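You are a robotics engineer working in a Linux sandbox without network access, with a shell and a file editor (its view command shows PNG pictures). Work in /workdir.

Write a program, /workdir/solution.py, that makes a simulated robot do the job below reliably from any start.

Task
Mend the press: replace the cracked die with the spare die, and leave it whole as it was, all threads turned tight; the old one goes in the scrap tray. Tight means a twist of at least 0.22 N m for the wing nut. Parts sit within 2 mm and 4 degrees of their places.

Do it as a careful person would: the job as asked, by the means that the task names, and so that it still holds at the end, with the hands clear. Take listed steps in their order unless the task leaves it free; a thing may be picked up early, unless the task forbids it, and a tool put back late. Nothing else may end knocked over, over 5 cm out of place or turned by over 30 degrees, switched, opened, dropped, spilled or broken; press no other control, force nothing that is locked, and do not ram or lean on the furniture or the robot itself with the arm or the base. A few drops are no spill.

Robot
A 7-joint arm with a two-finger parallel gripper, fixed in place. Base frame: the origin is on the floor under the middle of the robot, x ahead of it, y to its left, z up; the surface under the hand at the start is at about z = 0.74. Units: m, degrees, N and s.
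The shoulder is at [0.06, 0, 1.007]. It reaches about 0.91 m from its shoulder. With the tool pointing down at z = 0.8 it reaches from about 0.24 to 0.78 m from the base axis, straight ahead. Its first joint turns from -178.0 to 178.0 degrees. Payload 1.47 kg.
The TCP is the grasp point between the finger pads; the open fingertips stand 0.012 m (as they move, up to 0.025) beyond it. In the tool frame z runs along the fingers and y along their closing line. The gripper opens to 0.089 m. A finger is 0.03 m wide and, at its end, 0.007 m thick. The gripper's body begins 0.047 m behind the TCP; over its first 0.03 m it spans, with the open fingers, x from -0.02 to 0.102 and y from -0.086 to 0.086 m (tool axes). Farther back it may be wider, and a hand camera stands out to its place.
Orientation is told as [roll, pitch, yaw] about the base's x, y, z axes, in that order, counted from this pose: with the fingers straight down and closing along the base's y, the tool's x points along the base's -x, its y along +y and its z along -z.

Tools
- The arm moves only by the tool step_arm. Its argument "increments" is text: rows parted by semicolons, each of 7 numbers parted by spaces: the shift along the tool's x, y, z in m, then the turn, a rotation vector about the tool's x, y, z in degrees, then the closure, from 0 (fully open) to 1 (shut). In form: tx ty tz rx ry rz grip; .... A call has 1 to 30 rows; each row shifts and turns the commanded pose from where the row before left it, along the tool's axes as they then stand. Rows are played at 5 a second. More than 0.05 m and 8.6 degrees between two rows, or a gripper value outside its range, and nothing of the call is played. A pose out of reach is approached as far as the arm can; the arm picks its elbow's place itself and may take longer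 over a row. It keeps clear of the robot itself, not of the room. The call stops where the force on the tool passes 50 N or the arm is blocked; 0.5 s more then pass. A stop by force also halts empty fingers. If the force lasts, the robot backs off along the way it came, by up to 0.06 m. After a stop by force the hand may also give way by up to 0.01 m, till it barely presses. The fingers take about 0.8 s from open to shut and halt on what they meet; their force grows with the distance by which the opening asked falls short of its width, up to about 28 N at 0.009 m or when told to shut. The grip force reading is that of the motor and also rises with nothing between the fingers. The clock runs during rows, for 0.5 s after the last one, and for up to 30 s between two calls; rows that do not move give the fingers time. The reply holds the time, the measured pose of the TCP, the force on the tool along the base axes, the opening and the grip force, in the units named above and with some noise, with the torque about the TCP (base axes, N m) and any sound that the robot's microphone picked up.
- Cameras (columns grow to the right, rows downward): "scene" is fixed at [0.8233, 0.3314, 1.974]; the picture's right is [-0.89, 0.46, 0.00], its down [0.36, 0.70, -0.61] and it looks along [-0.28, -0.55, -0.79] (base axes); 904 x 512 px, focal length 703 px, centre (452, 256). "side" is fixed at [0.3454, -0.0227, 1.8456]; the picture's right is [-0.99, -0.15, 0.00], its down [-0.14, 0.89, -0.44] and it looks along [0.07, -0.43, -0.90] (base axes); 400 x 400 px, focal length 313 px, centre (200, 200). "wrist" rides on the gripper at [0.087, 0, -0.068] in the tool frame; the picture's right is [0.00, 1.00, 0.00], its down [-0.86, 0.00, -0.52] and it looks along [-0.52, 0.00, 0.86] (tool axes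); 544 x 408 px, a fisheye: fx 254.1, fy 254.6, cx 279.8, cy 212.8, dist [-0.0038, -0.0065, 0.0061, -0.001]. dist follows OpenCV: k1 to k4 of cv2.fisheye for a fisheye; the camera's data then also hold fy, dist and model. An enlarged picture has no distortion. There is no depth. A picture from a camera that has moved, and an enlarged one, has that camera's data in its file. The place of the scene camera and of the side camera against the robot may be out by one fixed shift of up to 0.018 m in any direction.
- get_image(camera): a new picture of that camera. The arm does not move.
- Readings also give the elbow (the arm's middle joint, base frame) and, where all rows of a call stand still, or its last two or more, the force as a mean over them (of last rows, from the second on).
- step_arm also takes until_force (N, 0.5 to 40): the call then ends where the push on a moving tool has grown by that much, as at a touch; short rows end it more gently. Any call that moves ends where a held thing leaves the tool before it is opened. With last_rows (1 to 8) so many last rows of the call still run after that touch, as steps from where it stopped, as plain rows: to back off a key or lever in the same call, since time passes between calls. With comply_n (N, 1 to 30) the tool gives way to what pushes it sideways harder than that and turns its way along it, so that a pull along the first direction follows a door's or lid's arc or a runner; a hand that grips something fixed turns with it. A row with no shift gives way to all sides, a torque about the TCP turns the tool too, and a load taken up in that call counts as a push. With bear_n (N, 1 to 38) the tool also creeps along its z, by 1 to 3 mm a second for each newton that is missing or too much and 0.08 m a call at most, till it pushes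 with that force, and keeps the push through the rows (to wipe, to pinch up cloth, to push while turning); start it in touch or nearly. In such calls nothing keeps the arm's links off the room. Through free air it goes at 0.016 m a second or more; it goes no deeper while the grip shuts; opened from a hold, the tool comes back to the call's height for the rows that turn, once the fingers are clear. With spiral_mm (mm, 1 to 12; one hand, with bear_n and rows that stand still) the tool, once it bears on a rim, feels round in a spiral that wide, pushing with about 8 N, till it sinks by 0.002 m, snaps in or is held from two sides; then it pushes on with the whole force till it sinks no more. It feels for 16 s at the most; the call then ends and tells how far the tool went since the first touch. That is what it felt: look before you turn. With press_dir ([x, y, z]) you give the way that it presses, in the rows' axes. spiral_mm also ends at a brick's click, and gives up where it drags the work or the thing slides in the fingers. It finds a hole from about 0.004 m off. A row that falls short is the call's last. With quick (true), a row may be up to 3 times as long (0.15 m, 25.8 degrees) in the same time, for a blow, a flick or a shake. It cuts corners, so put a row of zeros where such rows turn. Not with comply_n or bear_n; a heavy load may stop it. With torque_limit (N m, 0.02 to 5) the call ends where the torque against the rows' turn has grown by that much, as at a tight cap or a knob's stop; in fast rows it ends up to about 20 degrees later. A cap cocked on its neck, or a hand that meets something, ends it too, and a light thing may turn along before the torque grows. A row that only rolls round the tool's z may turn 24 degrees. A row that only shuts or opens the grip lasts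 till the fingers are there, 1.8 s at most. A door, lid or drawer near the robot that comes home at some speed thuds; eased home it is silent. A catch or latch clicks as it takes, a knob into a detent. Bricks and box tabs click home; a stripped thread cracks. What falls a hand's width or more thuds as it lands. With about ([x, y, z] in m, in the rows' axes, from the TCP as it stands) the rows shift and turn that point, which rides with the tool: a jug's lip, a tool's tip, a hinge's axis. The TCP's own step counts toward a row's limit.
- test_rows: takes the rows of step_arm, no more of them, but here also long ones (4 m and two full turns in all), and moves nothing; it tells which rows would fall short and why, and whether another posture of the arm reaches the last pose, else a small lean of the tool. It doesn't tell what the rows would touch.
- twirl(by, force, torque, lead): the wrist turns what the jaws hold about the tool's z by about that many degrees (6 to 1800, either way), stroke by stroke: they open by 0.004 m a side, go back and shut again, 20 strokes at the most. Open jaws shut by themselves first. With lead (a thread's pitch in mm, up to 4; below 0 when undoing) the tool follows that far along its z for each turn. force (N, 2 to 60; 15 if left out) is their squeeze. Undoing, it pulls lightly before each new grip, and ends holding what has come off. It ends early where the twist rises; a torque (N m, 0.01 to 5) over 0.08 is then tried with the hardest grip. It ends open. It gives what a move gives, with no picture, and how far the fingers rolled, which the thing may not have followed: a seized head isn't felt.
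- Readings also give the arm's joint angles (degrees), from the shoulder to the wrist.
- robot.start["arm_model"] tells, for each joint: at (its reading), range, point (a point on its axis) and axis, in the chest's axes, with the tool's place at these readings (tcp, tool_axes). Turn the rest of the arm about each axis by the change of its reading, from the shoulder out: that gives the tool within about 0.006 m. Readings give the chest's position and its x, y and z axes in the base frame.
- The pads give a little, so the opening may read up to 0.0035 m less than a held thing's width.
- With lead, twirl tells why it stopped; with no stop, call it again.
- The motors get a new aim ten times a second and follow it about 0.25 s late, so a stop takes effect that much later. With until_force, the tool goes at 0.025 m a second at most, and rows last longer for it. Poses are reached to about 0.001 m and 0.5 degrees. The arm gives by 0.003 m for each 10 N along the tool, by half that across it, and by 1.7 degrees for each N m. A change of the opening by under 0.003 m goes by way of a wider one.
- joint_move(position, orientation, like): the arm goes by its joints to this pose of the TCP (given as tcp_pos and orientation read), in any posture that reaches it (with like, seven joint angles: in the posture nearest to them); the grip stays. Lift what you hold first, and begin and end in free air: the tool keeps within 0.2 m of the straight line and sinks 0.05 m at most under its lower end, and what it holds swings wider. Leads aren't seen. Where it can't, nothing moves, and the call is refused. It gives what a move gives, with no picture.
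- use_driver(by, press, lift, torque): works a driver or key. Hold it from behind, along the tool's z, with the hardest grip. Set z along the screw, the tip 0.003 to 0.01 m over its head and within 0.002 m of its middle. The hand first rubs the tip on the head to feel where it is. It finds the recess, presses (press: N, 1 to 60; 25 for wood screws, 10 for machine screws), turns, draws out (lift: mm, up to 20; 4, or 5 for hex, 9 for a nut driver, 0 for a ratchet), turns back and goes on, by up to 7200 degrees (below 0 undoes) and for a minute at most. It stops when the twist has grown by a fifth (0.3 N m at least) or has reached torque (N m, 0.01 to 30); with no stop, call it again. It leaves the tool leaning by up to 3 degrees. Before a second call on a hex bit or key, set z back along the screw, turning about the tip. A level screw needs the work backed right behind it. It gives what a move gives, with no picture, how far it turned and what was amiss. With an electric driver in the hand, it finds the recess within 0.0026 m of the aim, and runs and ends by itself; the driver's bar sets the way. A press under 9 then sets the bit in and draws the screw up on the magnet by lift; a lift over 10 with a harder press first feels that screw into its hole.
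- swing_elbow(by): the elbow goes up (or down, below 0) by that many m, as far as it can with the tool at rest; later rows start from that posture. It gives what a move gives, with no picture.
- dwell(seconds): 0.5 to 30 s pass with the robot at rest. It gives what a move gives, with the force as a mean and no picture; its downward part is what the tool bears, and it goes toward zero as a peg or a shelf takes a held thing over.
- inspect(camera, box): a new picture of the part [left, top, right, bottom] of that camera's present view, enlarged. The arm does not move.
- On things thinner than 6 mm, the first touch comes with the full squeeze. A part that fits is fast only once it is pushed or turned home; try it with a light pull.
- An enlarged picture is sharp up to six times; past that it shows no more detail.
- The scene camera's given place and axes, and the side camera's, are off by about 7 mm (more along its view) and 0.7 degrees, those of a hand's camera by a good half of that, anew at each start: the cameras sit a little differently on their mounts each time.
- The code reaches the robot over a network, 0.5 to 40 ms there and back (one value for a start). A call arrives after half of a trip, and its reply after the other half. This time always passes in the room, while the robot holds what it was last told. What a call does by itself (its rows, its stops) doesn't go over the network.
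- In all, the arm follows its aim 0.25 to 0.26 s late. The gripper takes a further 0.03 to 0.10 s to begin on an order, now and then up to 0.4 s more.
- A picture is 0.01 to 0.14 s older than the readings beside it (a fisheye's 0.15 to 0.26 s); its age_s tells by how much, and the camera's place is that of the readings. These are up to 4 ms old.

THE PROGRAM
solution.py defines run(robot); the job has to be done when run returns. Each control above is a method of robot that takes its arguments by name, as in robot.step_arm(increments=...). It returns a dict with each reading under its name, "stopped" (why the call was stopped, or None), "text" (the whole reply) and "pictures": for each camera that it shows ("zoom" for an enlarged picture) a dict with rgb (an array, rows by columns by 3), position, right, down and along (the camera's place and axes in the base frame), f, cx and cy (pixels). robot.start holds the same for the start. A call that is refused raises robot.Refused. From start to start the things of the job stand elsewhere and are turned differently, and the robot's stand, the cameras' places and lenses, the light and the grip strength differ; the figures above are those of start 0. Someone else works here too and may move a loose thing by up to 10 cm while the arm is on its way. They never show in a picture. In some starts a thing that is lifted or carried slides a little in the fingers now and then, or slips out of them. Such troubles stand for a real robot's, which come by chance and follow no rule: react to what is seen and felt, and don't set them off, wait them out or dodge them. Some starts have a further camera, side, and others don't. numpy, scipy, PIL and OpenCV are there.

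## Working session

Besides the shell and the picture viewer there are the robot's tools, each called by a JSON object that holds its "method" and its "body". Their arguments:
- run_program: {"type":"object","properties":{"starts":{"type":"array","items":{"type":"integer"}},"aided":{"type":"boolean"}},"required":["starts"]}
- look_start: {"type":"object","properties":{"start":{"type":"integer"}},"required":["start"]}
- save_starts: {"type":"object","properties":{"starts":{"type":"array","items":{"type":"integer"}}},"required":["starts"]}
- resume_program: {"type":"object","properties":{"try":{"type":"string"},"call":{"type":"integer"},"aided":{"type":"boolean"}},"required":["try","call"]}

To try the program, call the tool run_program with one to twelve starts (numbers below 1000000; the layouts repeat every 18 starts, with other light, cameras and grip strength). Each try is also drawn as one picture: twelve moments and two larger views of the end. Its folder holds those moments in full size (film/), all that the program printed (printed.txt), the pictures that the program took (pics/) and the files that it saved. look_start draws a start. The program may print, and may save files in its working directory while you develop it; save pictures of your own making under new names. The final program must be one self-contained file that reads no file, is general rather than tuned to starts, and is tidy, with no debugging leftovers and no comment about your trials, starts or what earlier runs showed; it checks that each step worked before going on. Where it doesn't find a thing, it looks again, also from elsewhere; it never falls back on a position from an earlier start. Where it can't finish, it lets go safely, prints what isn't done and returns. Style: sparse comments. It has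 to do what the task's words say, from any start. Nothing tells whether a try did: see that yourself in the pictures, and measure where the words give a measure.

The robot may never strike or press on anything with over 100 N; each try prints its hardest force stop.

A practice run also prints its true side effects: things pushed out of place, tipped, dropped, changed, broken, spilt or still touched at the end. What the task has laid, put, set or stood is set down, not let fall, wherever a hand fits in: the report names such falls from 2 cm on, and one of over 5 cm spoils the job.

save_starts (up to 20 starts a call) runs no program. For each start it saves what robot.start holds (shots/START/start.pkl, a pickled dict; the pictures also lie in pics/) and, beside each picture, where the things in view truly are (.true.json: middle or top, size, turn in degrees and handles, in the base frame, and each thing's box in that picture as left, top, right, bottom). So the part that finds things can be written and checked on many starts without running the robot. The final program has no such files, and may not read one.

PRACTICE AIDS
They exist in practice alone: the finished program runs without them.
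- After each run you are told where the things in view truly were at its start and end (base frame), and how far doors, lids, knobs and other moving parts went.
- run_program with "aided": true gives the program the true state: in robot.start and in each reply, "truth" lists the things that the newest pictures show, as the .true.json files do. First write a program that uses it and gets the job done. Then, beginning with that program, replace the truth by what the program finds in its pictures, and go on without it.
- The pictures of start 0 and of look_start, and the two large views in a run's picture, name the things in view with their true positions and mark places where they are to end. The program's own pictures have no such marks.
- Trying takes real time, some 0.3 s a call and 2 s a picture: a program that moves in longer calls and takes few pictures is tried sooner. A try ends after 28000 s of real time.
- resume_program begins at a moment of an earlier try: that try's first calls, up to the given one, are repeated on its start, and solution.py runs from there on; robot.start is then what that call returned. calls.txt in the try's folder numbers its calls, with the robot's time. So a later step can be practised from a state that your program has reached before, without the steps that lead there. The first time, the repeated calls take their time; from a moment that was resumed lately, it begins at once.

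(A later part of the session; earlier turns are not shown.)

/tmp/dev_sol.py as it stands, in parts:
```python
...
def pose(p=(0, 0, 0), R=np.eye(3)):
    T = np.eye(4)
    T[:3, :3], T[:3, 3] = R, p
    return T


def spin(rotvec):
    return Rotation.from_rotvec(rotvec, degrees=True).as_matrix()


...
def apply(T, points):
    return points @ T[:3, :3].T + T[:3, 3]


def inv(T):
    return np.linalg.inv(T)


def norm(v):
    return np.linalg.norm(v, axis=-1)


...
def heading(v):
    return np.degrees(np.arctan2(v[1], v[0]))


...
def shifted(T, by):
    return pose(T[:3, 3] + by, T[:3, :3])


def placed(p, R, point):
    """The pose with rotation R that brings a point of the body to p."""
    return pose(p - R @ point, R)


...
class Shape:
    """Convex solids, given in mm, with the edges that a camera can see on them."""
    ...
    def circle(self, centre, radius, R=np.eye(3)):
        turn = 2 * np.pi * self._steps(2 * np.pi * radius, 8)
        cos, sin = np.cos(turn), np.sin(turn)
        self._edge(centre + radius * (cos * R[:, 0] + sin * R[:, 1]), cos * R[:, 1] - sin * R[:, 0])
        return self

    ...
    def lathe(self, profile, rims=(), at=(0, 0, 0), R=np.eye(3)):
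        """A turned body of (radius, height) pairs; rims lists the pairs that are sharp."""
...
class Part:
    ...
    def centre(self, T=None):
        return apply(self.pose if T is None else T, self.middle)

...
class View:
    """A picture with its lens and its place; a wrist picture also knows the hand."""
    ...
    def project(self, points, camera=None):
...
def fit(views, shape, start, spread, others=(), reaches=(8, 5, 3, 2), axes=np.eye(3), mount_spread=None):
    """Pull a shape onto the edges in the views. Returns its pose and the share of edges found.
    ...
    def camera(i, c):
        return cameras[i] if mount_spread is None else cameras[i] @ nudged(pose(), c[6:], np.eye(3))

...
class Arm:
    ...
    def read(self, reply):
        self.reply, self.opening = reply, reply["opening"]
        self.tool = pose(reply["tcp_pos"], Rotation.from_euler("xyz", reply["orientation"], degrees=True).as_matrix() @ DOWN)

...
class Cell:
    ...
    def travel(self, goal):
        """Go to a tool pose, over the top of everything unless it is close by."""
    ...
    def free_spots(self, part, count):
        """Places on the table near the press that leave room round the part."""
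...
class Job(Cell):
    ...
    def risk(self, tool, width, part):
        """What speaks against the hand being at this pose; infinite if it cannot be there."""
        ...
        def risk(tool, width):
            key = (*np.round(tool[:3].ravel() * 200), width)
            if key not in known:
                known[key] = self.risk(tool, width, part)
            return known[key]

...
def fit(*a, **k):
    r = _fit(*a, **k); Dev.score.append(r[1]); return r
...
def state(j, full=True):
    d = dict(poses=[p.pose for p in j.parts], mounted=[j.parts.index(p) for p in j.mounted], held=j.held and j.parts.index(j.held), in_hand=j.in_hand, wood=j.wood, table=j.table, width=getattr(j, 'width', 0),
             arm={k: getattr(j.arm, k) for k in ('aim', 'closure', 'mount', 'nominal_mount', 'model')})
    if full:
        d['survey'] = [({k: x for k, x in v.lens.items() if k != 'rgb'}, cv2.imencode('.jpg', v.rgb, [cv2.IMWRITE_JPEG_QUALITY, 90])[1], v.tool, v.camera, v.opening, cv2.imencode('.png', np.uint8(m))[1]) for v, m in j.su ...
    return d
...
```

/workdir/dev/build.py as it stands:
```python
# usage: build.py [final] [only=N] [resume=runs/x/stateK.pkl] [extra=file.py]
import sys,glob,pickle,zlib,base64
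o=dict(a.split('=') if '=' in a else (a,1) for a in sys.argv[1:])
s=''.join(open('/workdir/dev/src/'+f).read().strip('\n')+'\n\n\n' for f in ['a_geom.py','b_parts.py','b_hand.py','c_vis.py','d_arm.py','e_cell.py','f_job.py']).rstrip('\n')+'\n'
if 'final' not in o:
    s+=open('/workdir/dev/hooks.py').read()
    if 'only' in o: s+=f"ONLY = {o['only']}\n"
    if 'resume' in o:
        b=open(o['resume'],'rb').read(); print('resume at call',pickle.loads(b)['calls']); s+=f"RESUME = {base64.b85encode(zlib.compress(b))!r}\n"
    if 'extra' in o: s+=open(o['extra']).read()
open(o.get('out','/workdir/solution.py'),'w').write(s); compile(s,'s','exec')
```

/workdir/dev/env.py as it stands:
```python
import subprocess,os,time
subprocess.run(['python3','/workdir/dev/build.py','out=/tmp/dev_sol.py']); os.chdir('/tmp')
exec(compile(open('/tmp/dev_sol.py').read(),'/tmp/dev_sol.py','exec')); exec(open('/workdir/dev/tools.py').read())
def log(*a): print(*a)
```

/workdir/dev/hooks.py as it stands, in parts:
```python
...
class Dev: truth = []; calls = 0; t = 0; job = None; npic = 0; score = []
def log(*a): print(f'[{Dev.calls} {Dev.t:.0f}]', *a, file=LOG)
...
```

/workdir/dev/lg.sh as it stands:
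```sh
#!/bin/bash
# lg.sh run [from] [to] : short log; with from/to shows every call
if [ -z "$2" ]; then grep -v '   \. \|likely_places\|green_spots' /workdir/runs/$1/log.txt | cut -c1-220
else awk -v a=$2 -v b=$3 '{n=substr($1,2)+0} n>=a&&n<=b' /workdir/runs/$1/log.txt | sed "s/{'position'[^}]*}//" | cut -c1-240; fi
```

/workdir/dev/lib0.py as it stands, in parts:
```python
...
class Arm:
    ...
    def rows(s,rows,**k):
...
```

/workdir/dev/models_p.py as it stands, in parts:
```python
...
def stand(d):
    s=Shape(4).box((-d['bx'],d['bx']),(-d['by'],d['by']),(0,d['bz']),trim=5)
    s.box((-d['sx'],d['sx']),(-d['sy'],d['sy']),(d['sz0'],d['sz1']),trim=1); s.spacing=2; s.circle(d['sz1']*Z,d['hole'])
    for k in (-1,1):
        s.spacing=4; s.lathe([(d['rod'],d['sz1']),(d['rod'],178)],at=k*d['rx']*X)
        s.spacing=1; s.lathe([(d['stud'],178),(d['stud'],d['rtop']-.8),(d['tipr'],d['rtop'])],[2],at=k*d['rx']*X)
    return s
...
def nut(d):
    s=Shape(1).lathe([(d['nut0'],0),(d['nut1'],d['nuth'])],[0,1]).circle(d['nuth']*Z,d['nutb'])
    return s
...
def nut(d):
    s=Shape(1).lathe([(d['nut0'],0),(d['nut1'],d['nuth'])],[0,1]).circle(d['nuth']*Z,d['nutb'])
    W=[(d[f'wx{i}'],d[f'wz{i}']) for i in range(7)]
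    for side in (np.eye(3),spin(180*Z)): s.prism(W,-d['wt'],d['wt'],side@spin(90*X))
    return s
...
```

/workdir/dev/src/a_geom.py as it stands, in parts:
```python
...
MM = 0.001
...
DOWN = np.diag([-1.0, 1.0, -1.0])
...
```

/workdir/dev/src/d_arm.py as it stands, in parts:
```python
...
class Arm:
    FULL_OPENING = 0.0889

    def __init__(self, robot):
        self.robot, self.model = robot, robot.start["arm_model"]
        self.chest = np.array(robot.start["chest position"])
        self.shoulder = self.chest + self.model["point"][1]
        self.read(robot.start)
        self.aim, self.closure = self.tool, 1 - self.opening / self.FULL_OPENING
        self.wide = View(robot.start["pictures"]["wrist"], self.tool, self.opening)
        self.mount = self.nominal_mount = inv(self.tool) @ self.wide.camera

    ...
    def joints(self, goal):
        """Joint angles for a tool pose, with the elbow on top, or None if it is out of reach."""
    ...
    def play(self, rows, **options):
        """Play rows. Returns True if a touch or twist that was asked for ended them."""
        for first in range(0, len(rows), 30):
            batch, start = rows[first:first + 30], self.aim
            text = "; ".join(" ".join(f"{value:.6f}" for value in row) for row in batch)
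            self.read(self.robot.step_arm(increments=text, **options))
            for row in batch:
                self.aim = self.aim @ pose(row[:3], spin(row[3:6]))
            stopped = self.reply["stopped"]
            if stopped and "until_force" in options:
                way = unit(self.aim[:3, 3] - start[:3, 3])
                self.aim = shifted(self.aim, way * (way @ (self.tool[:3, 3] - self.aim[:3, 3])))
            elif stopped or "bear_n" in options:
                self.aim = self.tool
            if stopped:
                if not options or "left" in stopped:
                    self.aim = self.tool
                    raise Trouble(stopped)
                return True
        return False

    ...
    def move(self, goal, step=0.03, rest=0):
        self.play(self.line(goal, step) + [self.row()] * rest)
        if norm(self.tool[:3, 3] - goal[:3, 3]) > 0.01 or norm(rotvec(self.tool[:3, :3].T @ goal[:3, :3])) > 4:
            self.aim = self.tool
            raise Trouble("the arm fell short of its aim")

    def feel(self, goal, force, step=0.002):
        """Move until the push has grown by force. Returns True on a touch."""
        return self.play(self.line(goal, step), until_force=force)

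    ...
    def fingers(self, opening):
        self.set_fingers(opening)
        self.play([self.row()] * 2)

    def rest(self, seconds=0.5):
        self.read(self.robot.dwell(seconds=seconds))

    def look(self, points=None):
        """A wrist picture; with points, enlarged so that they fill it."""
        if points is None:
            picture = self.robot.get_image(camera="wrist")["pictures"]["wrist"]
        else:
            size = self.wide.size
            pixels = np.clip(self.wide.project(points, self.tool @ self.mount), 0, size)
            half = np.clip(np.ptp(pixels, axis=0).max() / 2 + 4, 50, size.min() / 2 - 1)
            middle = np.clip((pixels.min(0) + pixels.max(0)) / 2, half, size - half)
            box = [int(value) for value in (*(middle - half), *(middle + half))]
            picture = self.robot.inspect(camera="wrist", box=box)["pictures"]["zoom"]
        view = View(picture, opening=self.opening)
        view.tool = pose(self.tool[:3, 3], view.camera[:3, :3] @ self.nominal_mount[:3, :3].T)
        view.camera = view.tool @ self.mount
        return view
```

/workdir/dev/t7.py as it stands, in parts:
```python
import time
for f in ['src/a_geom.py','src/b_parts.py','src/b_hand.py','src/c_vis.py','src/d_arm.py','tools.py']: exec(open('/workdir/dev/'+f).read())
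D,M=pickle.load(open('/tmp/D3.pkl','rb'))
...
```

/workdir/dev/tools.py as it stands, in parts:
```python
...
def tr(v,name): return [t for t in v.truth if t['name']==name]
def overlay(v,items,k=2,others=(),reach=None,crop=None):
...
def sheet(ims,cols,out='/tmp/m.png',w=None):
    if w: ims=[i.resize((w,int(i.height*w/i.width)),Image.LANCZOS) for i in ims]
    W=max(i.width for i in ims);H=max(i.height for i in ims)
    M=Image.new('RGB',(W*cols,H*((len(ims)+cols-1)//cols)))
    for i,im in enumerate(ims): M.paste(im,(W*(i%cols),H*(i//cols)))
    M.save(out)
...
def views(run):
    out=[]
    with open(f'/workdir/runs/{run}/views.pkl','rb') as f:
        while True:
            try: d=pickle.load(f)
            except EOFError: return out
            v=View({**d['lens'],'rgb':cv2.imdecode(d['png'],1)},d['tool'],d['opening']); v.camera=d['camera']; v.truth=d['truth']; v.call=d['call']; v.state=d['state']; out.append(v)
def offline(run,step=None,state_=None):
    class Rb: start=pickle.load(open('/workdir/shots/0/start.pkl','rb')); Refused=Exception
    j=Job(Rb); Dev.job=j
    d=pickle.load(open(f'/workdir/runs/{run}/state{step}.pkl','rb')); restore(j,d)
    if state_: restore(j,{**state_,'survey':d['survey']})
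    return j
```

{"method": "run_program", "body": {"starts": [13]}}

```text
start 13: the program ran to its end; ended at 177 s after 28 calls; force stops 0; side effects: none; picture: runs/020_start13/film.png
truly, at the start (base frame, m): spare die middle [0.582, -0.272, 0.751], turned -110.0 degrees; brass barrel middle [0.438, -0.375, 0.862], turned -135.0 degrees; press bridge middle [0.438, -0.375, 0.936], turned -135.0 degrees; wing nut middle [0.481, -0.332, 0.929], turned -135.0 degrees; wing nut middle [0.396, -0.417, 0.929], turned -135.0 degrees; scrap tray top [0.279, -0.527, 0.744], turned -135.0 degrees; scrap tray middle [0.279, -0.527, 0.755], turned -135.0 degrees; press stand middle [0.438, -0.375, 0.836], turned -135.0 degrees
truly, at the end (base frame, m): spare die middle [0.582, -0.272, 0.751], turned -110.0 degrees; brass barrel middle [0.438, -0.375, 0.862], turned -135.0 degrees; press bridge middle [0.438, -0.375, 0.936], turned -135.0 degrees; wing nut middle [0.481, -0.332, 0.929], turned -135.0 degrees; wing nut middle [0.396, -0.417, 0.929], turned -135.0 degrees; scrap tray top [0.279, -0.527, 0.744], turned -135.0 degrees; scrap tray middle [0.279, -0.527, 0.755], turned -135.0 degrees; press stand middle [0.438, -0.375, 0.836], turned -135.0 degrees
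0 0 0.00004 0 0 0 0 5 [0. 0. 0.] [0. 0. 0.]
0 0 0.00006 0 0 0 0 5 [ -0.3   0.6 -14.8] [0. 0. 0.]
0 0 -0.000149 0 0 0 0 3 [ 0.2 -0.1  9. ] [0. 0. 0.]
0 0 0 0 0 0.04 0 4 [0. 0. 0.] [ 0.  0. -5.]
0 0 0 0 0 0.06 0 4 [ 0.3 -0.7  0. ] [ 0.   0.  -6.9]
0 0 0 0 0 0.014 0 6 [-0.4  0.4 -0.1] [ 0.  0. -2.]
```

View /tmp/m.png

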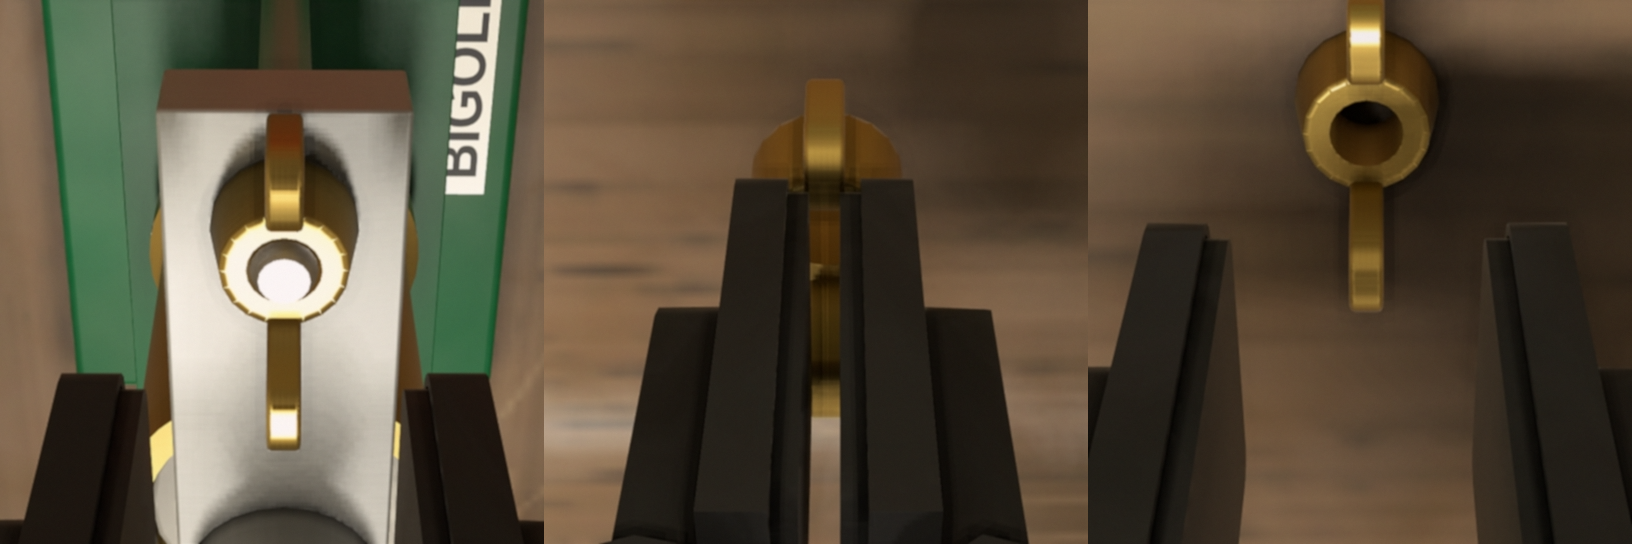

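```bash
cd /workdir; cat dev/dims.py; grep -n "nut" dev/models_p.py | head; ls runs/017_start25 runs/016* | head -60; cat > /tmp/t.py <<'EOF'
exec(open('/workdir/dev/env.py').read())
vs=views('019_start25')
j=offline('019_start25',1); nut=j.nuts[0]
ims=[]
for v in vs:
    if v.call in (27,90,95):
        t=min(tr(v,'wing nut'),key=lambda t:norm(np.array(t['centre'])-v.tool[:3,3]))
        T=placed(np.array(t['centre']),spin(t['yaw']*Z),nut.middle)
        T,s=fit([v],nut.shape,T,(1,1,1,.2,.2,2),reaches=(10,6,4,3)); print(s,(nut.centre(T)-t['centre'])*1000)
        c=v.project(nut.centre(T)).astype(int)
        ims.append(overlay(v,[(nut.shape,T)],k=2,crop=(c[0]-120,c[1]-220,c[0]+120,c[1]+220)))
sheet(ims,3)
EOF
python3 /tmp/t.py
```

```text
def raw_edges(shape,eye):
    h=shape.hides; shape.hides=lambda P,e:np.zeros(len(P),bool); r=shape.edges(eye); shape.hides=h; return r
def dim_step(D,keys,obs,reach,prior=1.0):
    """obs: list of (view, maker, T, others)"""
    A=[];b=[];w=[]; cache={}
    def mk(maker,k,e):
        if (maker,k,e) not in cache: cache[maker,k,e]=maker({**D,k:D[k]+e} if k else D)
        return cache[maker,k,e]
    for v,maker,T,others in obs:
        S=mk(maker,None,0); eye=apply(inv(T),v.eye); P,t=raw_edges(S,eye)
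        m=~S.hides(P,eye)&~v.covered(apply(T,P),others)&(norm(np.cross(t,unit(P-eye)))>0.25)
        if not m.any(): continue
        px,n=v.trace(P[m],t[m],T); off,cl=v.match(px,n,reach); J=[]
        for k in keys:
            for e in (0.002,-0.002,0.0001):
                Q=raw_edges(mk(maker,k,e),eye)[0]
                if len(Q)==len(P) and norm(Q-P).max()<1e-4: J.append(np.sum((v.project(apply(T,Q[m]))-px)*n,1)/e); break
            else: J.append(np.zeros(m.sum()))
        A.append(np.array(J).T);b.append(off);w.append(cl)
    A=np.vstack(A);b=np.concatenate(b);w=np.concatenate(w);x=np.zeros(len(keys))
    for s in (1,.6,.4,.4):
        W=A.T*w/(1+((b-A@x)/(s*reach))**2)**2/4; H=W@A+np.eye(len(keys))/prior**2; x=np.linalg.solve(H,W@b)
    for k,d in zip(keys,x): D[k]=round(D[k]+d,3)
    return dict(zip(keys,np.sqrt(np.diag(np.linalg.inv(H)))))
7: die=23,diec=22,die1=14,dier1=7,dier2=14,dieh=1.25,nut0=9,nut1=7.5,nuth=10,nutb=4)
31:def nut(d):
32:    s=Shape(1).lathe([(d['nut0'],0),(d['nut1'],d['nuth'])],[0,1]).circle(d['nuth']*Z,d['nutb'])
36:    for k in (-1,1): s.add(nut(d),pose((k*d['rx']*X+d['bar1']*Z)*MM))
45:def nut(d):
46:    s=Shape(1).lathe([(d['nut0'],0),(d['nut1'],d['nuth'])],[0,1]).circle(d['nuth']*Z,d['nutb'])
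runs/016_start13:
calls.txt
film.png
printed.txt
solution.py

runs/017_start25:
cal0.pkl
cal1.pkl
cal2.pkl
cal3.pkl
calls.txt
die.pkl
film
film.png
pics
printed.txt
scene.pkl
solution.py
wide.pkl
wide1.pkl
wide2.pkl
0.5740157623349149 [-0.18 -0.34  1.24]
0.39687690997937586 [-0.61 -0.09  0.63]
0.6162809930982237 [-0.18 -0.54  1.17]
```

View /tmp/m.png

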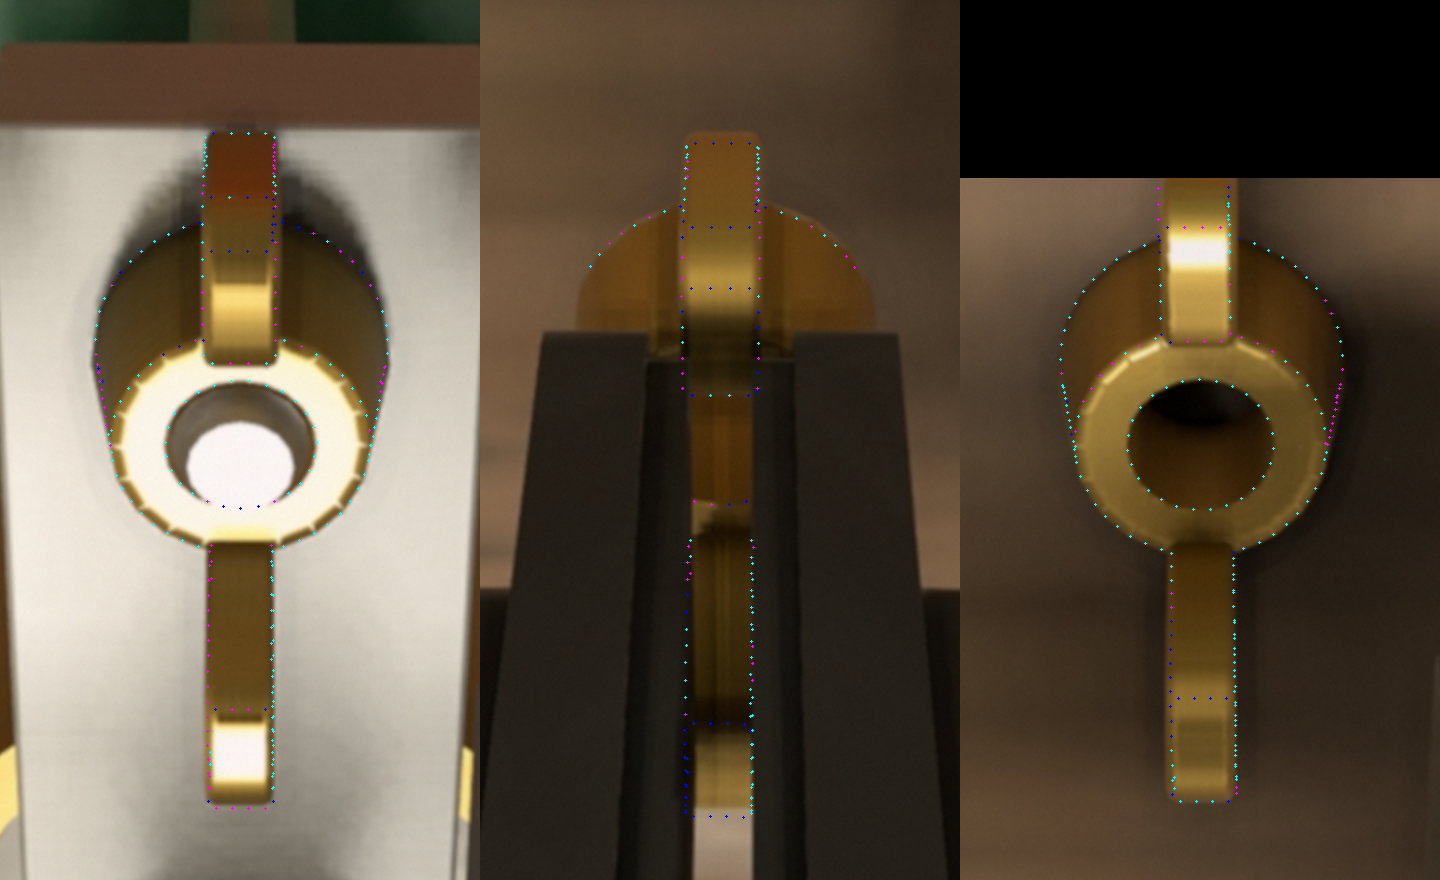

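```bash
cd /workdir/dev; python3 - <<'EOF'
import re
def sub(f,a,b,n=1):
    s=open(f).read(); assert s.count(a)>=1,(f,a); open(f,'w').write(s.replace(a,b) if n==0 else s.replace(a,b,n))
sub('src/d_arm.py','''            batch, start = rows[first:first + 30], self.aim
            text = "; ".join(" ".join(f"{value:.6f}" for value in row) for row in batch)
''','''            batch, start = np.array(rows[first:first + 30]), self.aim
            batch[:, :6] = np.diff(np.rint(batch[:, :6].cumsum(0) / self.GRAIN), axis=0, prepend=0) * self.GRAIN
            text = "; ".join(" ".join(f"{value:.4f}" for value in row) for row in batch)
''')
sub('src/d_arm.py','''    FULL_OPENING = 0.0889
''','''    FULL_OPENING = 0.0889
    GRAIN = np.repeat([0.0001, 0.01], 3)  # the arm rounds each row to this
''')
sub('src/d_arm.py','max() / 2 + 4, 50,','max() / 2 + 4, 85,')
EOF
cat > sub.py <<'EOF'
def sub(f,a,b,n=1):
    f='/workdir/dev/'+f; s=open(f).read(); assert s.count(a)==n,(f,a,s.count(a)); open(f,'w').write(s.replace(a,b))
EOF
cat > /tmp/x1.py <<'EOF'
def x_views(job):
    arm, nut = job.arm, job.nuts[0]
    c = nut.centre()
    for yaw, tilt in ((0, -25), (0, -40), (180, -40), (45, -25)):
        R = spin((heading(job.stand.pose[:3, 0]) + 90 + yaw) * Z) @ DOWN @ spin(tilt * Y)
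        eye = c - 0.2 * R @ spin(-25 * Y) @ Z
        goal = placed(eye, R, arm.mount[:3, 3])
        log('goal', goal[:3, 3], arm.joints(goal), job.risk(goal, 0.06, None))
        if arm.joints(goal) is None or job.risk(goal, 0.06, None) == np.inf: continue
        job.travel(goal)
        px = arm.wide.project(c, arm.tool @ arm.mount)
        pic = job.robot.inspect(camera='wrist', box=[int(px[0]) - 40, int(px[1]) - 40, int(px[0]) + 40, int(px[1]) + 40])['pictures']['zoom']
        v = View(pic, opening=arm.opening); v.tool = pose(arm.tool[:3, 3], v.camera[:3, :3] @ arm.nominal_mount[:3, :3].T); v.camera = v.tool @ arm.mount
        pickle.dump(dict(call=Dev.calls, lens={k: x for k, x in v.lens.items() if k != 'rgb'}, png=cv2.imencode('.png', v.rgb)[1], tool=v.tool, camera=v.camera, opening=v.opening, truth=Dev.truth, state=state(job, False)), open('views.pkl', 'ab'))
    for spot in job.free_spots(nut, 2):
        R = spin((heading(spot - arm.shoulder) + 180) * Z) @ DOWN
        arm.fingers(0); job.travel(pose(spot + 0.04 * Z, R))
        for f, st in ((2, .002), (2, .001), (3, .001)):
            arm.feel(pose(spot + 0.018 * Z, R), f, st); arm.rest(); arm.move(pose(spot + 0.031 * Z, R))
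    for i in range(15): arm.rest(1)
    for d in (0.3, 0.3, 0.3, 0.3, -0.3, -0.3, -0.3, -0.3, 1, -1, 1, -1, 2, -2):
        arm.move(shifted(arm.aim, d * MM * np.array([1, 1, 0])), rest=1); log('err', d, (arm.tool[:3, 3] - arm.aim[:3, 3]) * 1000, arm.reply['joint angles'])
def dev_steps(job): return [(job.survey_table,), (lambda: x_views(job),)]
EOF
python3 build.py resume=/workdir/runs/019_start25/state1.pkl extra=/tmp/x1.py
```

```text
resume at call 23
```

{"method": "resume_program", "body": {"try": "019_start25", "call": 23, "aided": true}}

```text
start 25: the program ran to its end; ended at 149 s after 62 calls; force stops 0; side effects: none; picture: runs/021_start25/film.png
truly, at the start (base frame, m): spare die middle [0.442, 0.239, 0.751], turned -84.0 degrees; brass barrel middle [0.525, 0.045, 0.862], turned -90.0 degrees; press bridge middle [0.525, 0.045, 0.936], turned -90.0 degrees; wing nut middle [0.525, 0.105, 0.929], turned -90.0 degrees; wing nut middle [0.525, -0.015, 0.929], turned -90.0 degrees; scrap tray top [0.52, -0.175, 0.744], turned -90.0 degrees; press stand middle [0.525, 0.045, 0.836], turned -90.0 degrees
truly, at the end (base frame, m): spare die middle [0.442, 0.239, 0.751], turned -84.0 degrees; brass barrel middle [0.525, 0.045, 0.862], turned -90.0 degrees; press bridge middle [0.525, 0.045, 0.936], turned -90.0 degrees; wing nut middle [0.525, 0.105, 0.929], turned -90.0 degrees; wing nut middle [0.525, -0.015, 0.929], turned -90.0 degrees; scrap tray top [0.52, -0.175, 0.744], turned -90.0 degrees; press stand middle [0.525, 0.045, 0.836], turned -90.0 degrees; scrap tray middle [0.52, -0.175, 0.755], turned -90.0 degrees
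done 85 149.0
```

```bash
cd /workdir; dev/lg.sh 021_start25 0 200 | cut -c1-200; cat > /tmp/t.py <<'EOF'
exec(open('/workdir/dev/env.py').read())
vs=views('021_start25')
j=offline('019_start25',1); nut=j.nuts[0]
ims=[]
for v in vs:
    T,s=fit([v],nut.shape,nut.pose,(1,1,1,.2,.2,2),reaches=(10,6,4,3)); print(s,(T[:3,3]-nut.pose[:3,3])*1000)
    ims.append(overlay(v,[(nut.shape,T)],k=2,crop=(100,100,444,444)))
sheet(ims,2)
EOF
python3 /tmp/t.py
```

```text
[23 0] ===== 1 <lambda>
[23 0] goal [ 0.57 -0.01  1.03] [ -1.17  32.87   0.    59.61  -0.66 112.5   -1.56] 0.00014427135866252976
[24 68]    . joint 1  [0.5737, -0.0139, 1.0358] [0.0, -25.0, -179.7] F [0.0, 0.1, -0.3] M [0.02, 0.07, -0.01] op 0.0887 j 2.7 -0.8  
[25 68]    . step_ 2  [0.5734, -0.0139, 1.0317] [0.0, -25.0, -179.6] F [-0.2, 0.5, 0.1] M [0.03, -0.01, -0.01] op 0.0887 j 2.7 -0.9  
[26 68] goal [ 0.6  -0.01  1.02] None inf
[26 68] goal [ 0.45 -0.02  1.02] None inf
[26 68] goal [0.56 0.02 1.03] [  9.72  21.82   0.    77.38 -14.51 101.21 -35.81] 0.07589094216197248
[27 69]    . step_ 1  [0.5734, -0.0141, 1.0364] [0.0, -25.0, -179.6] F [-0.8, 0.5, 0.2] M [0.05, -0.02, 0.0] op 0.0887 j 2.7 -0.9  
[28 71]    . joint 1  [0.5583, 0.0199, 1.0364] [-0.1, -25.0, -134.4] F [-0.2, 0.5, -0.2] M [-0.05, 0.02, 0.02] op 0.0887 j 0.3 -36.2  
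[29 72]    . step_ 2  [0.5585, 0.0201, 1.0313] [0.0, -24.9, -134.6] F [1.3, -0.6, -0.2] M [-0.01, 0.02, -0.01] op 0.0887 j 0.4 -35.9  
[31 74]    . step_ 2  [0.5584, 0.0201, 1.0314] [0.0, -24.9, -134.6] F [0.0, 0.0, 0.01] M [-0.01, 0.0, 0.02] op 0.0001 j 0.4 -35.9  
[32 74]    . step_ 1  [0.559, 0.0192, 1.0358] [0.0, -24.9, -134.6] F [-0.8, -0.8, 0.2] M [0.02, 0.0, 0.01] op 0.0001 j 0.4 -36.2  
[33 76]    . joint 1  [0.3652, 0.0454, 1.0358] [-0.1, -0.2, -171.6] F [-0.2, 0.3, -0.3] M [-0.01, 0.01, 0.04] op 0.0001 j 0.7 -0.4  
[34 79]    . step_ 10  [0.3654, 0.0451, 0.7818] [-0.1, -0.2, -171.7] F [-0.1, 1.0, -0.4] M [0.02, 0.02, 0.01] op 0.0001 j 1.2 -0.4  
[35 82]    . step_ 12 {'until_force': 2} [0.3659, 0.0453, 0.7644] [-0.1, -0.1, -171.7] F [-0.4, -1.0, 0.5] M [-0.01, -0.02, 0.0] op 0.0001 j 1.3 -0.3 STOP stopped in row 12: the force on the tool chan
[36 83]    . dwell 1 {'seconds': 0.5} [0.3649, 0.0445, 0.7645] [-0.1, -0.1, -171.7] F [0.06, -0.01, -0.13] M [0.01, -0.03, -0.01] op 0.0001 j 1.2 -0.4  
[37 84]    . step_ 1  [0.3638, 0.0456, 0.7714] [-0.1, 0.0, -171.7] F [-0.8, 0.1, 0.3] M [-0.01, -0.02, 0.05] op 0.0001 j 1.3 -0.3  
[38 86]    . step_ 13 {'until_force': 2} [0.3645, 0.0456, 0.7642] [-0.1, -0.1, -171.7] F [0.0, 0.3, 0.1] M [-0.02, -0.03, 0.0] op 0.0001 j 1.3 -0.2 STOP stopped in row 10: the force on the tool change
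[39 87]    . dwell 1 {'seconds': 0.5} [0.3645, 0.0455, 0.7642] [-0.1, -0.1, -171.7] F [-0.19, 0.2, -0.13] M [-0.01, 0.02, -0.01] op 0.0001 j 1.3 -0.2  
[40 88]    . step_ 1  [0.3648, 0.0446, 0.7722] [-0.1, 0.0, -171.7] F [0.1, 0.4, -0.9] M [-0.01, 0.01, -0.05] op 0.0001 j 1.2 -0.4  
[41 91]    . step_ 13 {'until_force': 3} [0.3653, 0.0447, 0.7645] [-0.1, -0.1, -171.7] F [-0.3, 0.5, 1.5] M [0.0, 0.02, -0.03] op 0.0001 j 1.2 -0.4 STOP stopped in row 11: the force on the tool change
[42 92]    . dwell 1 {'seconds': 0.5} [0.3643, 0.0453, 0.7645] [-0.1, -0.1, -171.7] F [-0.22, -0.18, 0.07] M [0.02, 0.01, 0.02] op 0.0001 j 1.3 -0.2  
[43 92]    . step_ 1  [0.3643, 0.0453, 0.7715] [-0.1, 0.0, -171.7] F [0.5, 0.5, -0.4] M [0.01, 0.02, -0.01] op 0.0001 j 1.3 -0.3  
[44 93]    . step_ 2  [0.3643, 0.0453, 0.7714] [-0.1, -0.1, -171.7] F [0.26, 0.16, 0.14] M [0.02, 0.02, 0.0] op 0.0001 j 1.3 -0.3  
[45 96]    . step_ 9  [0.3641, 0.044, 1.0365] [-0.1, 0.0, -171.7] F [0.2, -0.4, 0.2] M [0.01, 0.04, 0.01] op 0.0001 j 0.9 -0.7  
[46 97]    . joint 1  [0.3648, -0.0052, 1.0359] [-0.1, -0.1, 178.9] F [0.4, 0.7, -0.2] M [0.02, -0.01, 0.0] op 0.0001 j -0.1 0.1  
[47 99]    . step_ 10  [0.3653, -0.0042, 0.7816] [0.0, -0.2, 179.0] F [0.2, -0.1, 0.4] M [-0.02, -0.01, 0.01] op 0.0001 j -0.1 0.2  
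[48 102]    . step_ 12 {'until_force': 2} [0.3649, -0.005, 0.7644] [0.0, -0.1, 179.0] F [0.2, 0.4, -0.2] M [0.01, 0.0, -0.04] op 0.0001 j -0.1 0.0 STOP stopped in row 11: the force on the tool changed
[49 103]    . dwell 1 {'seconds': 0.5} [0.3649, -0.005, 0.7644] [0.0, -0.1, 179.0] F [0.15, -0.08, 0.18] M [-0.01, 0.0, 0.03] op 0.0001 j -0.1 0.0  
[50 104]    . step_ 1  [0.3649, -0.0051, 0.7728] [0.0, 0.0, 179.0] F [-0.5, 0.8, -0.2] M [0.02, 0.0, -0.02] op 0.0001 j -0.1 0.1  
[51 106]    . step_ 13 {'until_force': 2} [0.3652, -0.0052, 0.7644] [0.0, -0.1, 179.0] F [-0.1, -0.5, 0.5] M [-0.02, -0.01, 0.02] op 0.0001 j -0.2 0.0 STOP stopped in row 10: the force on the tool cha
[52 108]    . dwell 1 {'seconds': 0.5} [0.3652, -0.0052, 0.7644] [0.0, -0.1, 179.0] F [0.04, -0.09, 0.23] M [0.01, 0.01, 0.0] op 0.0001 j -0.2 0.0  
[53 108]    . step_ 1  [0.3649, -0.0052, 0.7722] [0.0, -0.1, 179.0] F [0.2, 1.4, -0.2] M [0.02, 0.02, -0.02] op 0.0001 j -0.1 0.1  
[54 111]    . step_ 13 {'until_force': 3} [0.3654, -0.0051, 0.7645] [0.0, -0.1, 179.0] F [-0.2, -0.3, 0.2] M [0.01, -0.03, -0.02] op 0.0001 j -0.1 0.1 STOP stopped in row 10: the force on the tool cha
[55 112]    . dwell 1 {'seconds': 0.5} [0.3654, -0.0051, 0.7645] [0.0, -0.1, 179.0] F [-0.08, 0.11, 0.15] M [-0.02, -0.02, 0.01] op 0.0001 j -0.2 0.0  
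[56 113]    . step_ 1  [0.3641, -0.0057, 0.7716] [0.0, -0.1, 179.0] F [0.8, 0.0, 0.0] M [0.03, 0.01, 0.02] op 0.0001 j -0.2 -0.1  
[57 114]    . dwell 1 {'seconds': 1} [0.3643, -0.0057, 0.7716] [0.0, -0.1, 179.0] F [-0.05, -0.14, -0.16] M [0.01, 0.03, 0.03] op 0.0001 j -0.2 -0.1  
[58 116]    . dwell 1 {'seconds': 1} [0.3643, -0.0057, 0.7716] [0.0, -0.1, 179.0] F [0.13, -0.12, 0.11] M [0.02, 0.02, 0.01] op 0.0001 j -0.2 -0.1  
[59 117]    . dwell 1 {'seconds': 1} [0.3643, -0.0057, 0.7716] [0.0, -0.1, 179.0] F [0.15, -0.02, -0.18] M [0.0, 0.0, 0.0] op 0.0001 j -0.2 -0.1  
[60 119]    . dwell 1 {'seconds': 1} [0.3643, -0.0057, 0.7716] [0.0, -0.1, 179.0] F [-0.05, 0.03, -0.17] M [0.01, -0.01, 0.07] op 0.0001 j -0.2 -0.1  
[61 120]    . dwell 1 {'seconds': 1} [0.3643, -0.0057, 0.7716] [0.0, -0.1, 179.0] F [0.03, -0.02, 0.19] M [0.01, -0.04, -0.04] op 0.0001 j -0.2 -0.1  
[62 122]    . dwell 1 {'seconds': 1} [0.3643, -0.0057, 0.7716] [0.0, -0.1, 179.0] F [0.06, 0.09, 0.03] M [0.0, 0.01, 0.0] op 0.0001 j -0.2 -0.1  
[63 123]    . dwell 1 {'seconds': 1} [0.3643, -0.0057, 0.7716] [0.0, -0.1, 179.0] F [-0.19, 0.0, 0.09] M [0.02, 0.03, 0.02] op 0.0001 j -0.2 -0.1  
[64 125]    . dwell 1 {'seconds': 1} [0.3643, -0.0057, 0.7716] [0.0, -0.1, 179.0] F [0.03, -0.04, 0.06] M [-0.02, 0.02, 0.0] op 0.0001 j -0.2 -0.1  
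[65 126]    . dwell 1 {'seconds': 1} [0.3643, -0.0057, 0.7716] [0.0, -0.1, 179.0] F [-0.18, 0.1, 0.03] M [-0.01, -0.01, 0.0] op 0.0001 j -0.2 -0.1  
[66 128]    . dwell 1 {'seconds': 1} [0.3643, -0.0057, 0.7716] [0.0, -0.1, 179.0] F [-0.07, 0.15, -0.12] M [0.0, -0.04, 0.02] op 0.0001 j -0.2 -0.1  
[67 130]    . dwell 1 {'seconds': 1} [0.3643, -0.0057, 0.7716] [0.0, -0.1, 179.0] F [-0.01, -0.05, 0.1] M [0.03, 0.03, 0.01] op 0.0001 j -0.2 -0.1  
[68 131]    . dwell 1 {'seconds': 1} [0.3643, -0.0057, 0.7716] [0.0, -0.1, 179.0] F [0.13, 0.02, -0.25] M [-0.01, -0.03, -0.01] op 0.0001 j -0.2 -0.1  
[69 133]    . dwell 1 {'seconds': 1} [0.3643, -0.0057, 0.7716] [0.0, -0.1, 179.0] F [-0.06, 0.1, -0.19] M [0.02, 0.0, 0.0] op 0.0001 j -0.2 -0.1  
[70 134]    . dwell 1 {'seconds': 1} [0.3643, -0.0057, 0.7716] [0.0, -0.1, 179.0] F [0.09, -0.14, -0.3] M [0.02, 0.0, -0.02] op 0.0001 j -0.2 -0.1  
[71 136]    . dwell 1 {'seconds': 1} [0.3643, -0.0057, 0.7716] [0.0, -0.1, 179.0] F [-0.13, -0.02, 0.11] M [-0.02, 0.01, 0.03] op 0.0001 j -0.2 -0.1  
[72 137]    . step_ 2  [0.3652, -0.005, 0.7726] [0.0, -0.1, 179.0] F [0.0, -0.4, -0.7] M [0.02, 0.0, 0.0] op 0.0001 j -0.1 0.1  
[72 137] err 0.3 [-0.15 -0.36  0.4 ] [-0.8, -5.6, -0.1, 162.4, 0.0, 23.3, 0.1]
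[73 138]    . step_ 2  [0.3651, -0.005, 0.7725] [0.0, -0.1, 179.0] F [0.2, 1.0, -0.3] M [-0.02, -0.04, -0.02] op 0.0001 j -0.1 0.1  
[73 138] err 0.3 [-0.55 -0.65  0.3 ] [-0.8, -5.6, -0.1, 162.4, 0.0, 23.3, 0.1]
[74 139]    . step_ 2  [0.366, -0.0046, 0.7723] [0.0, -0.1, 179.0] F [0.2, -0.3, -0.3] M [-0.01, 0.01, 0.0] op 0.0001 j -0.1 0.2  
[74 139] err 0.3 [ 0.04 -0.55  0.1 ] [-0.8, -5.5, -0.1, 162.3, 0.0, 23.3, 0.2]
[75 140]    . step_ 2  [0.3666, -0.0038, 0.7722] [0.0, -0.1, 179.0] F [-0.7, -1.3, 0.0] M [0.0, 0.01, 0.04] op 0.0001 j 0.0 0.3  
[75 140] err 0.3 [ 0.34 -0.04  0.  ] [-0.7, -5.4, 0.0, 162.2, 0.0, 23.3, 0.3]
[76 140]    . step_ 2  [0.3666, -0.0039, 0.7722] [0.0, -0.1, 179.0] F [-0.8, 0.0, 0.2] M [0.0, -0.03, 0.01] op 0.0001 j 0.0 0.3  
[76 140] err -0.3 [0.64 0.15 0.  ] [-0.7, -5.4, 0.0, 162.2, 0.0, 23.3, 0.3]
[77 141]    . step_ 2  [0.3657, -0.0044, 0.7725] [0.0, -0.1, 179.0] F [0.2, 0.3, 0.0] M [0.02, -0.02, 0.0] op 0.0001 j -0.1 0.2  
[77 141] err -0.3 [ 0.05 -0.05  0.3 ] [-0.8, -5.5, -0.1, 162.3, 0.0, 23.3, 0.2]
[78 142]    . step_ 2  [0.3658, -0.0043, 0.7725] [0.0, -0.1, 179.0] F [0.1, 0.7, -0.5] M [-0.01, -0.02, 0.02] op 0.0001 j -0.1 0.2  
[78 142] err -0.3 [0.45 0.34 0.3 ] [-0.8, -5.5, -0.1, 162.3, 0.0, 23.3, 0.2]
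[79 143]    . step_ 2  [0.3658, -0.0043, 0.7725] [0.0, -0.1, 179.0] F [-0.2, -0.1, -1.7] M [-0.01, -0.02, -0.01] op 0.0001 j -0.1 0.2  
[79 143] err -0.3 [0.75 0.64 0.3 ] [-0.8, -5.5, -0.1, 162.3, 0.0, 23.3, 0.2]
[80 144]    . step_ 2  [0.3658, -0.0043, 0.7725] [0.0, -0.1, 179.0] F [0.2, 0.0, 0.4] M [0.02, -0.01, 0.03] op 0.0001 j -0.1 0.2  
[80 144] err 1 [-0.26 -0.35  0.3 ] [-0.8, -5.5, -0.1, 162.3, 0.0, 23.3, 0.2]
[81 145]    . step_ 2  [0.3651, -0.0051, 0.7725] [0.0, -0.1, 179.0] F [0.8, -0.7, 0.5] M [0.0, 0.01, -0.02] op 0.0001 j -0.2 0.0  
[81 145] err -1 [ 0.05 -0.16  0.3 ] [-0.8, -5.6, -0.2, 162.5, 0.0, 23.3, 0.0]
[82 146]    . step_ 2  [0.3664, -0.0041, 0.7715] [0.0, -0.1, 179.0] F [0.3, 0.6, 1.1] M [-0.02, 0.01, 0.0] op 0.0001 j -0.1 0.2  
[82 146] err 1 [ 0.34 -0.15 -0.7 ] [-0.7, -5.2, -0.1, 162.2, 0.0, 23.0, 0.2]
[83 147]    . step_ 2  [0.3655, -0.0051, 0.7715] [0.0, -0.1, 179.0] F [0.6, 0.1, 0.0] M [0.04, 0.02, -0.03] op 0.0001 j -0.1 0.1  
[83 147] err -1 [ 0.45 -0.16 -0.7 ] [-0.8, -5.3, -0.1, 162.4, 0.0, 23.0, 0.1]
[84 148]    . step_ 2  [0.3671, -0.0038, 0.7713] [0.0, -0.1, 179.0] F [-0.2, 0.3, 0.6] M [0.0, 0.01, 0.02] op 0.0001 j 0.0 0.3  
[84 148] err 2 [ 0.02 -0.83 -0.9 ] [-0.7, -5.1, 0.0, 162.1, 0.0, 23.1, 0.3]
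[85 149]    . step_ 2  [0.3648, -0.0043, 0.7723] [0.0, -0.1, 179.0] F [-0.6, 0.8, 0.0] M [0.0, -0.03, -0.02] op 0.0001 j -0.1 0.2  
[85 149] err -2 [-0.25  0.64  0.1 ] [-0.7, -5.7, -0.1, 162.5, 0.0, 23.3, 0.2]
0.48303830192275143 [ 0.01  0.15 -0.76]
0.40396632354867046 [-0.06  0.18 -0.83]
```

View /tmp/m.png

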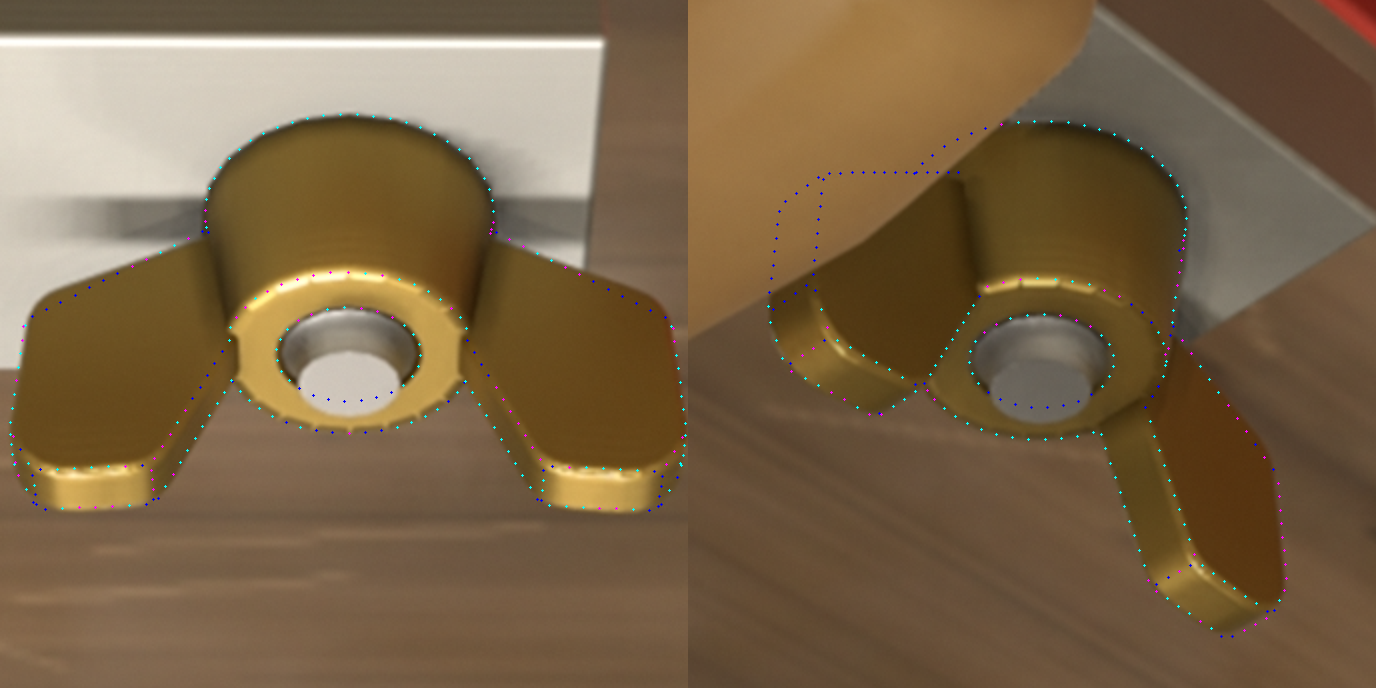

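```bash
cd /workdir; cat > /tmp/t.py <<'EOF'
exec(open('/workdir/dev/env.py').read())
vs=views('021_start25')
j=offline('019_start25',1); nut=j.nuts[0]
hub=Shape(1).lathe([(8.85, 0), (7.4, 11.1)], [0, 1]).circle(11.1 * Z, 4.3)
v=vs[0]
T,s=fit([v],nut.shape,nut.pose,(1,1,1,.2,.2,2),reaches=(10,6,4,3))
side=np.sign(apply(inv(T),v.eye)[1]); k=30
xs,zs=np.meshgrid(np.arange(-22*k,22*k)/k,np.arange(24*k,-2*k,-1)/k)
P=np.stack([xs,np.full_like(xs,2.0*side),zs],-1)*MM
px=v.project(apply(T,P)).astype(np.float32)
im=Image.fromarray(cv2.remap(v.rgb,px,None,cv2.INTER_CUBIC)); dr=ImageDraw.Draw(im)
for x in range(-22,23,2):
    for z in range(0,24,2):
        p=((x+22)*k,(24-z)*k); dr.ellipse([p[0]-1,p[1]-1,p[0]+1,p[1]+1],fill=(255,0,0) if x%10==0 or z%10==0 else (0,255,255))
im.save('/tmp/m.png')
EOF
python3 /tmp/t.py
```

```text
(no output)
```

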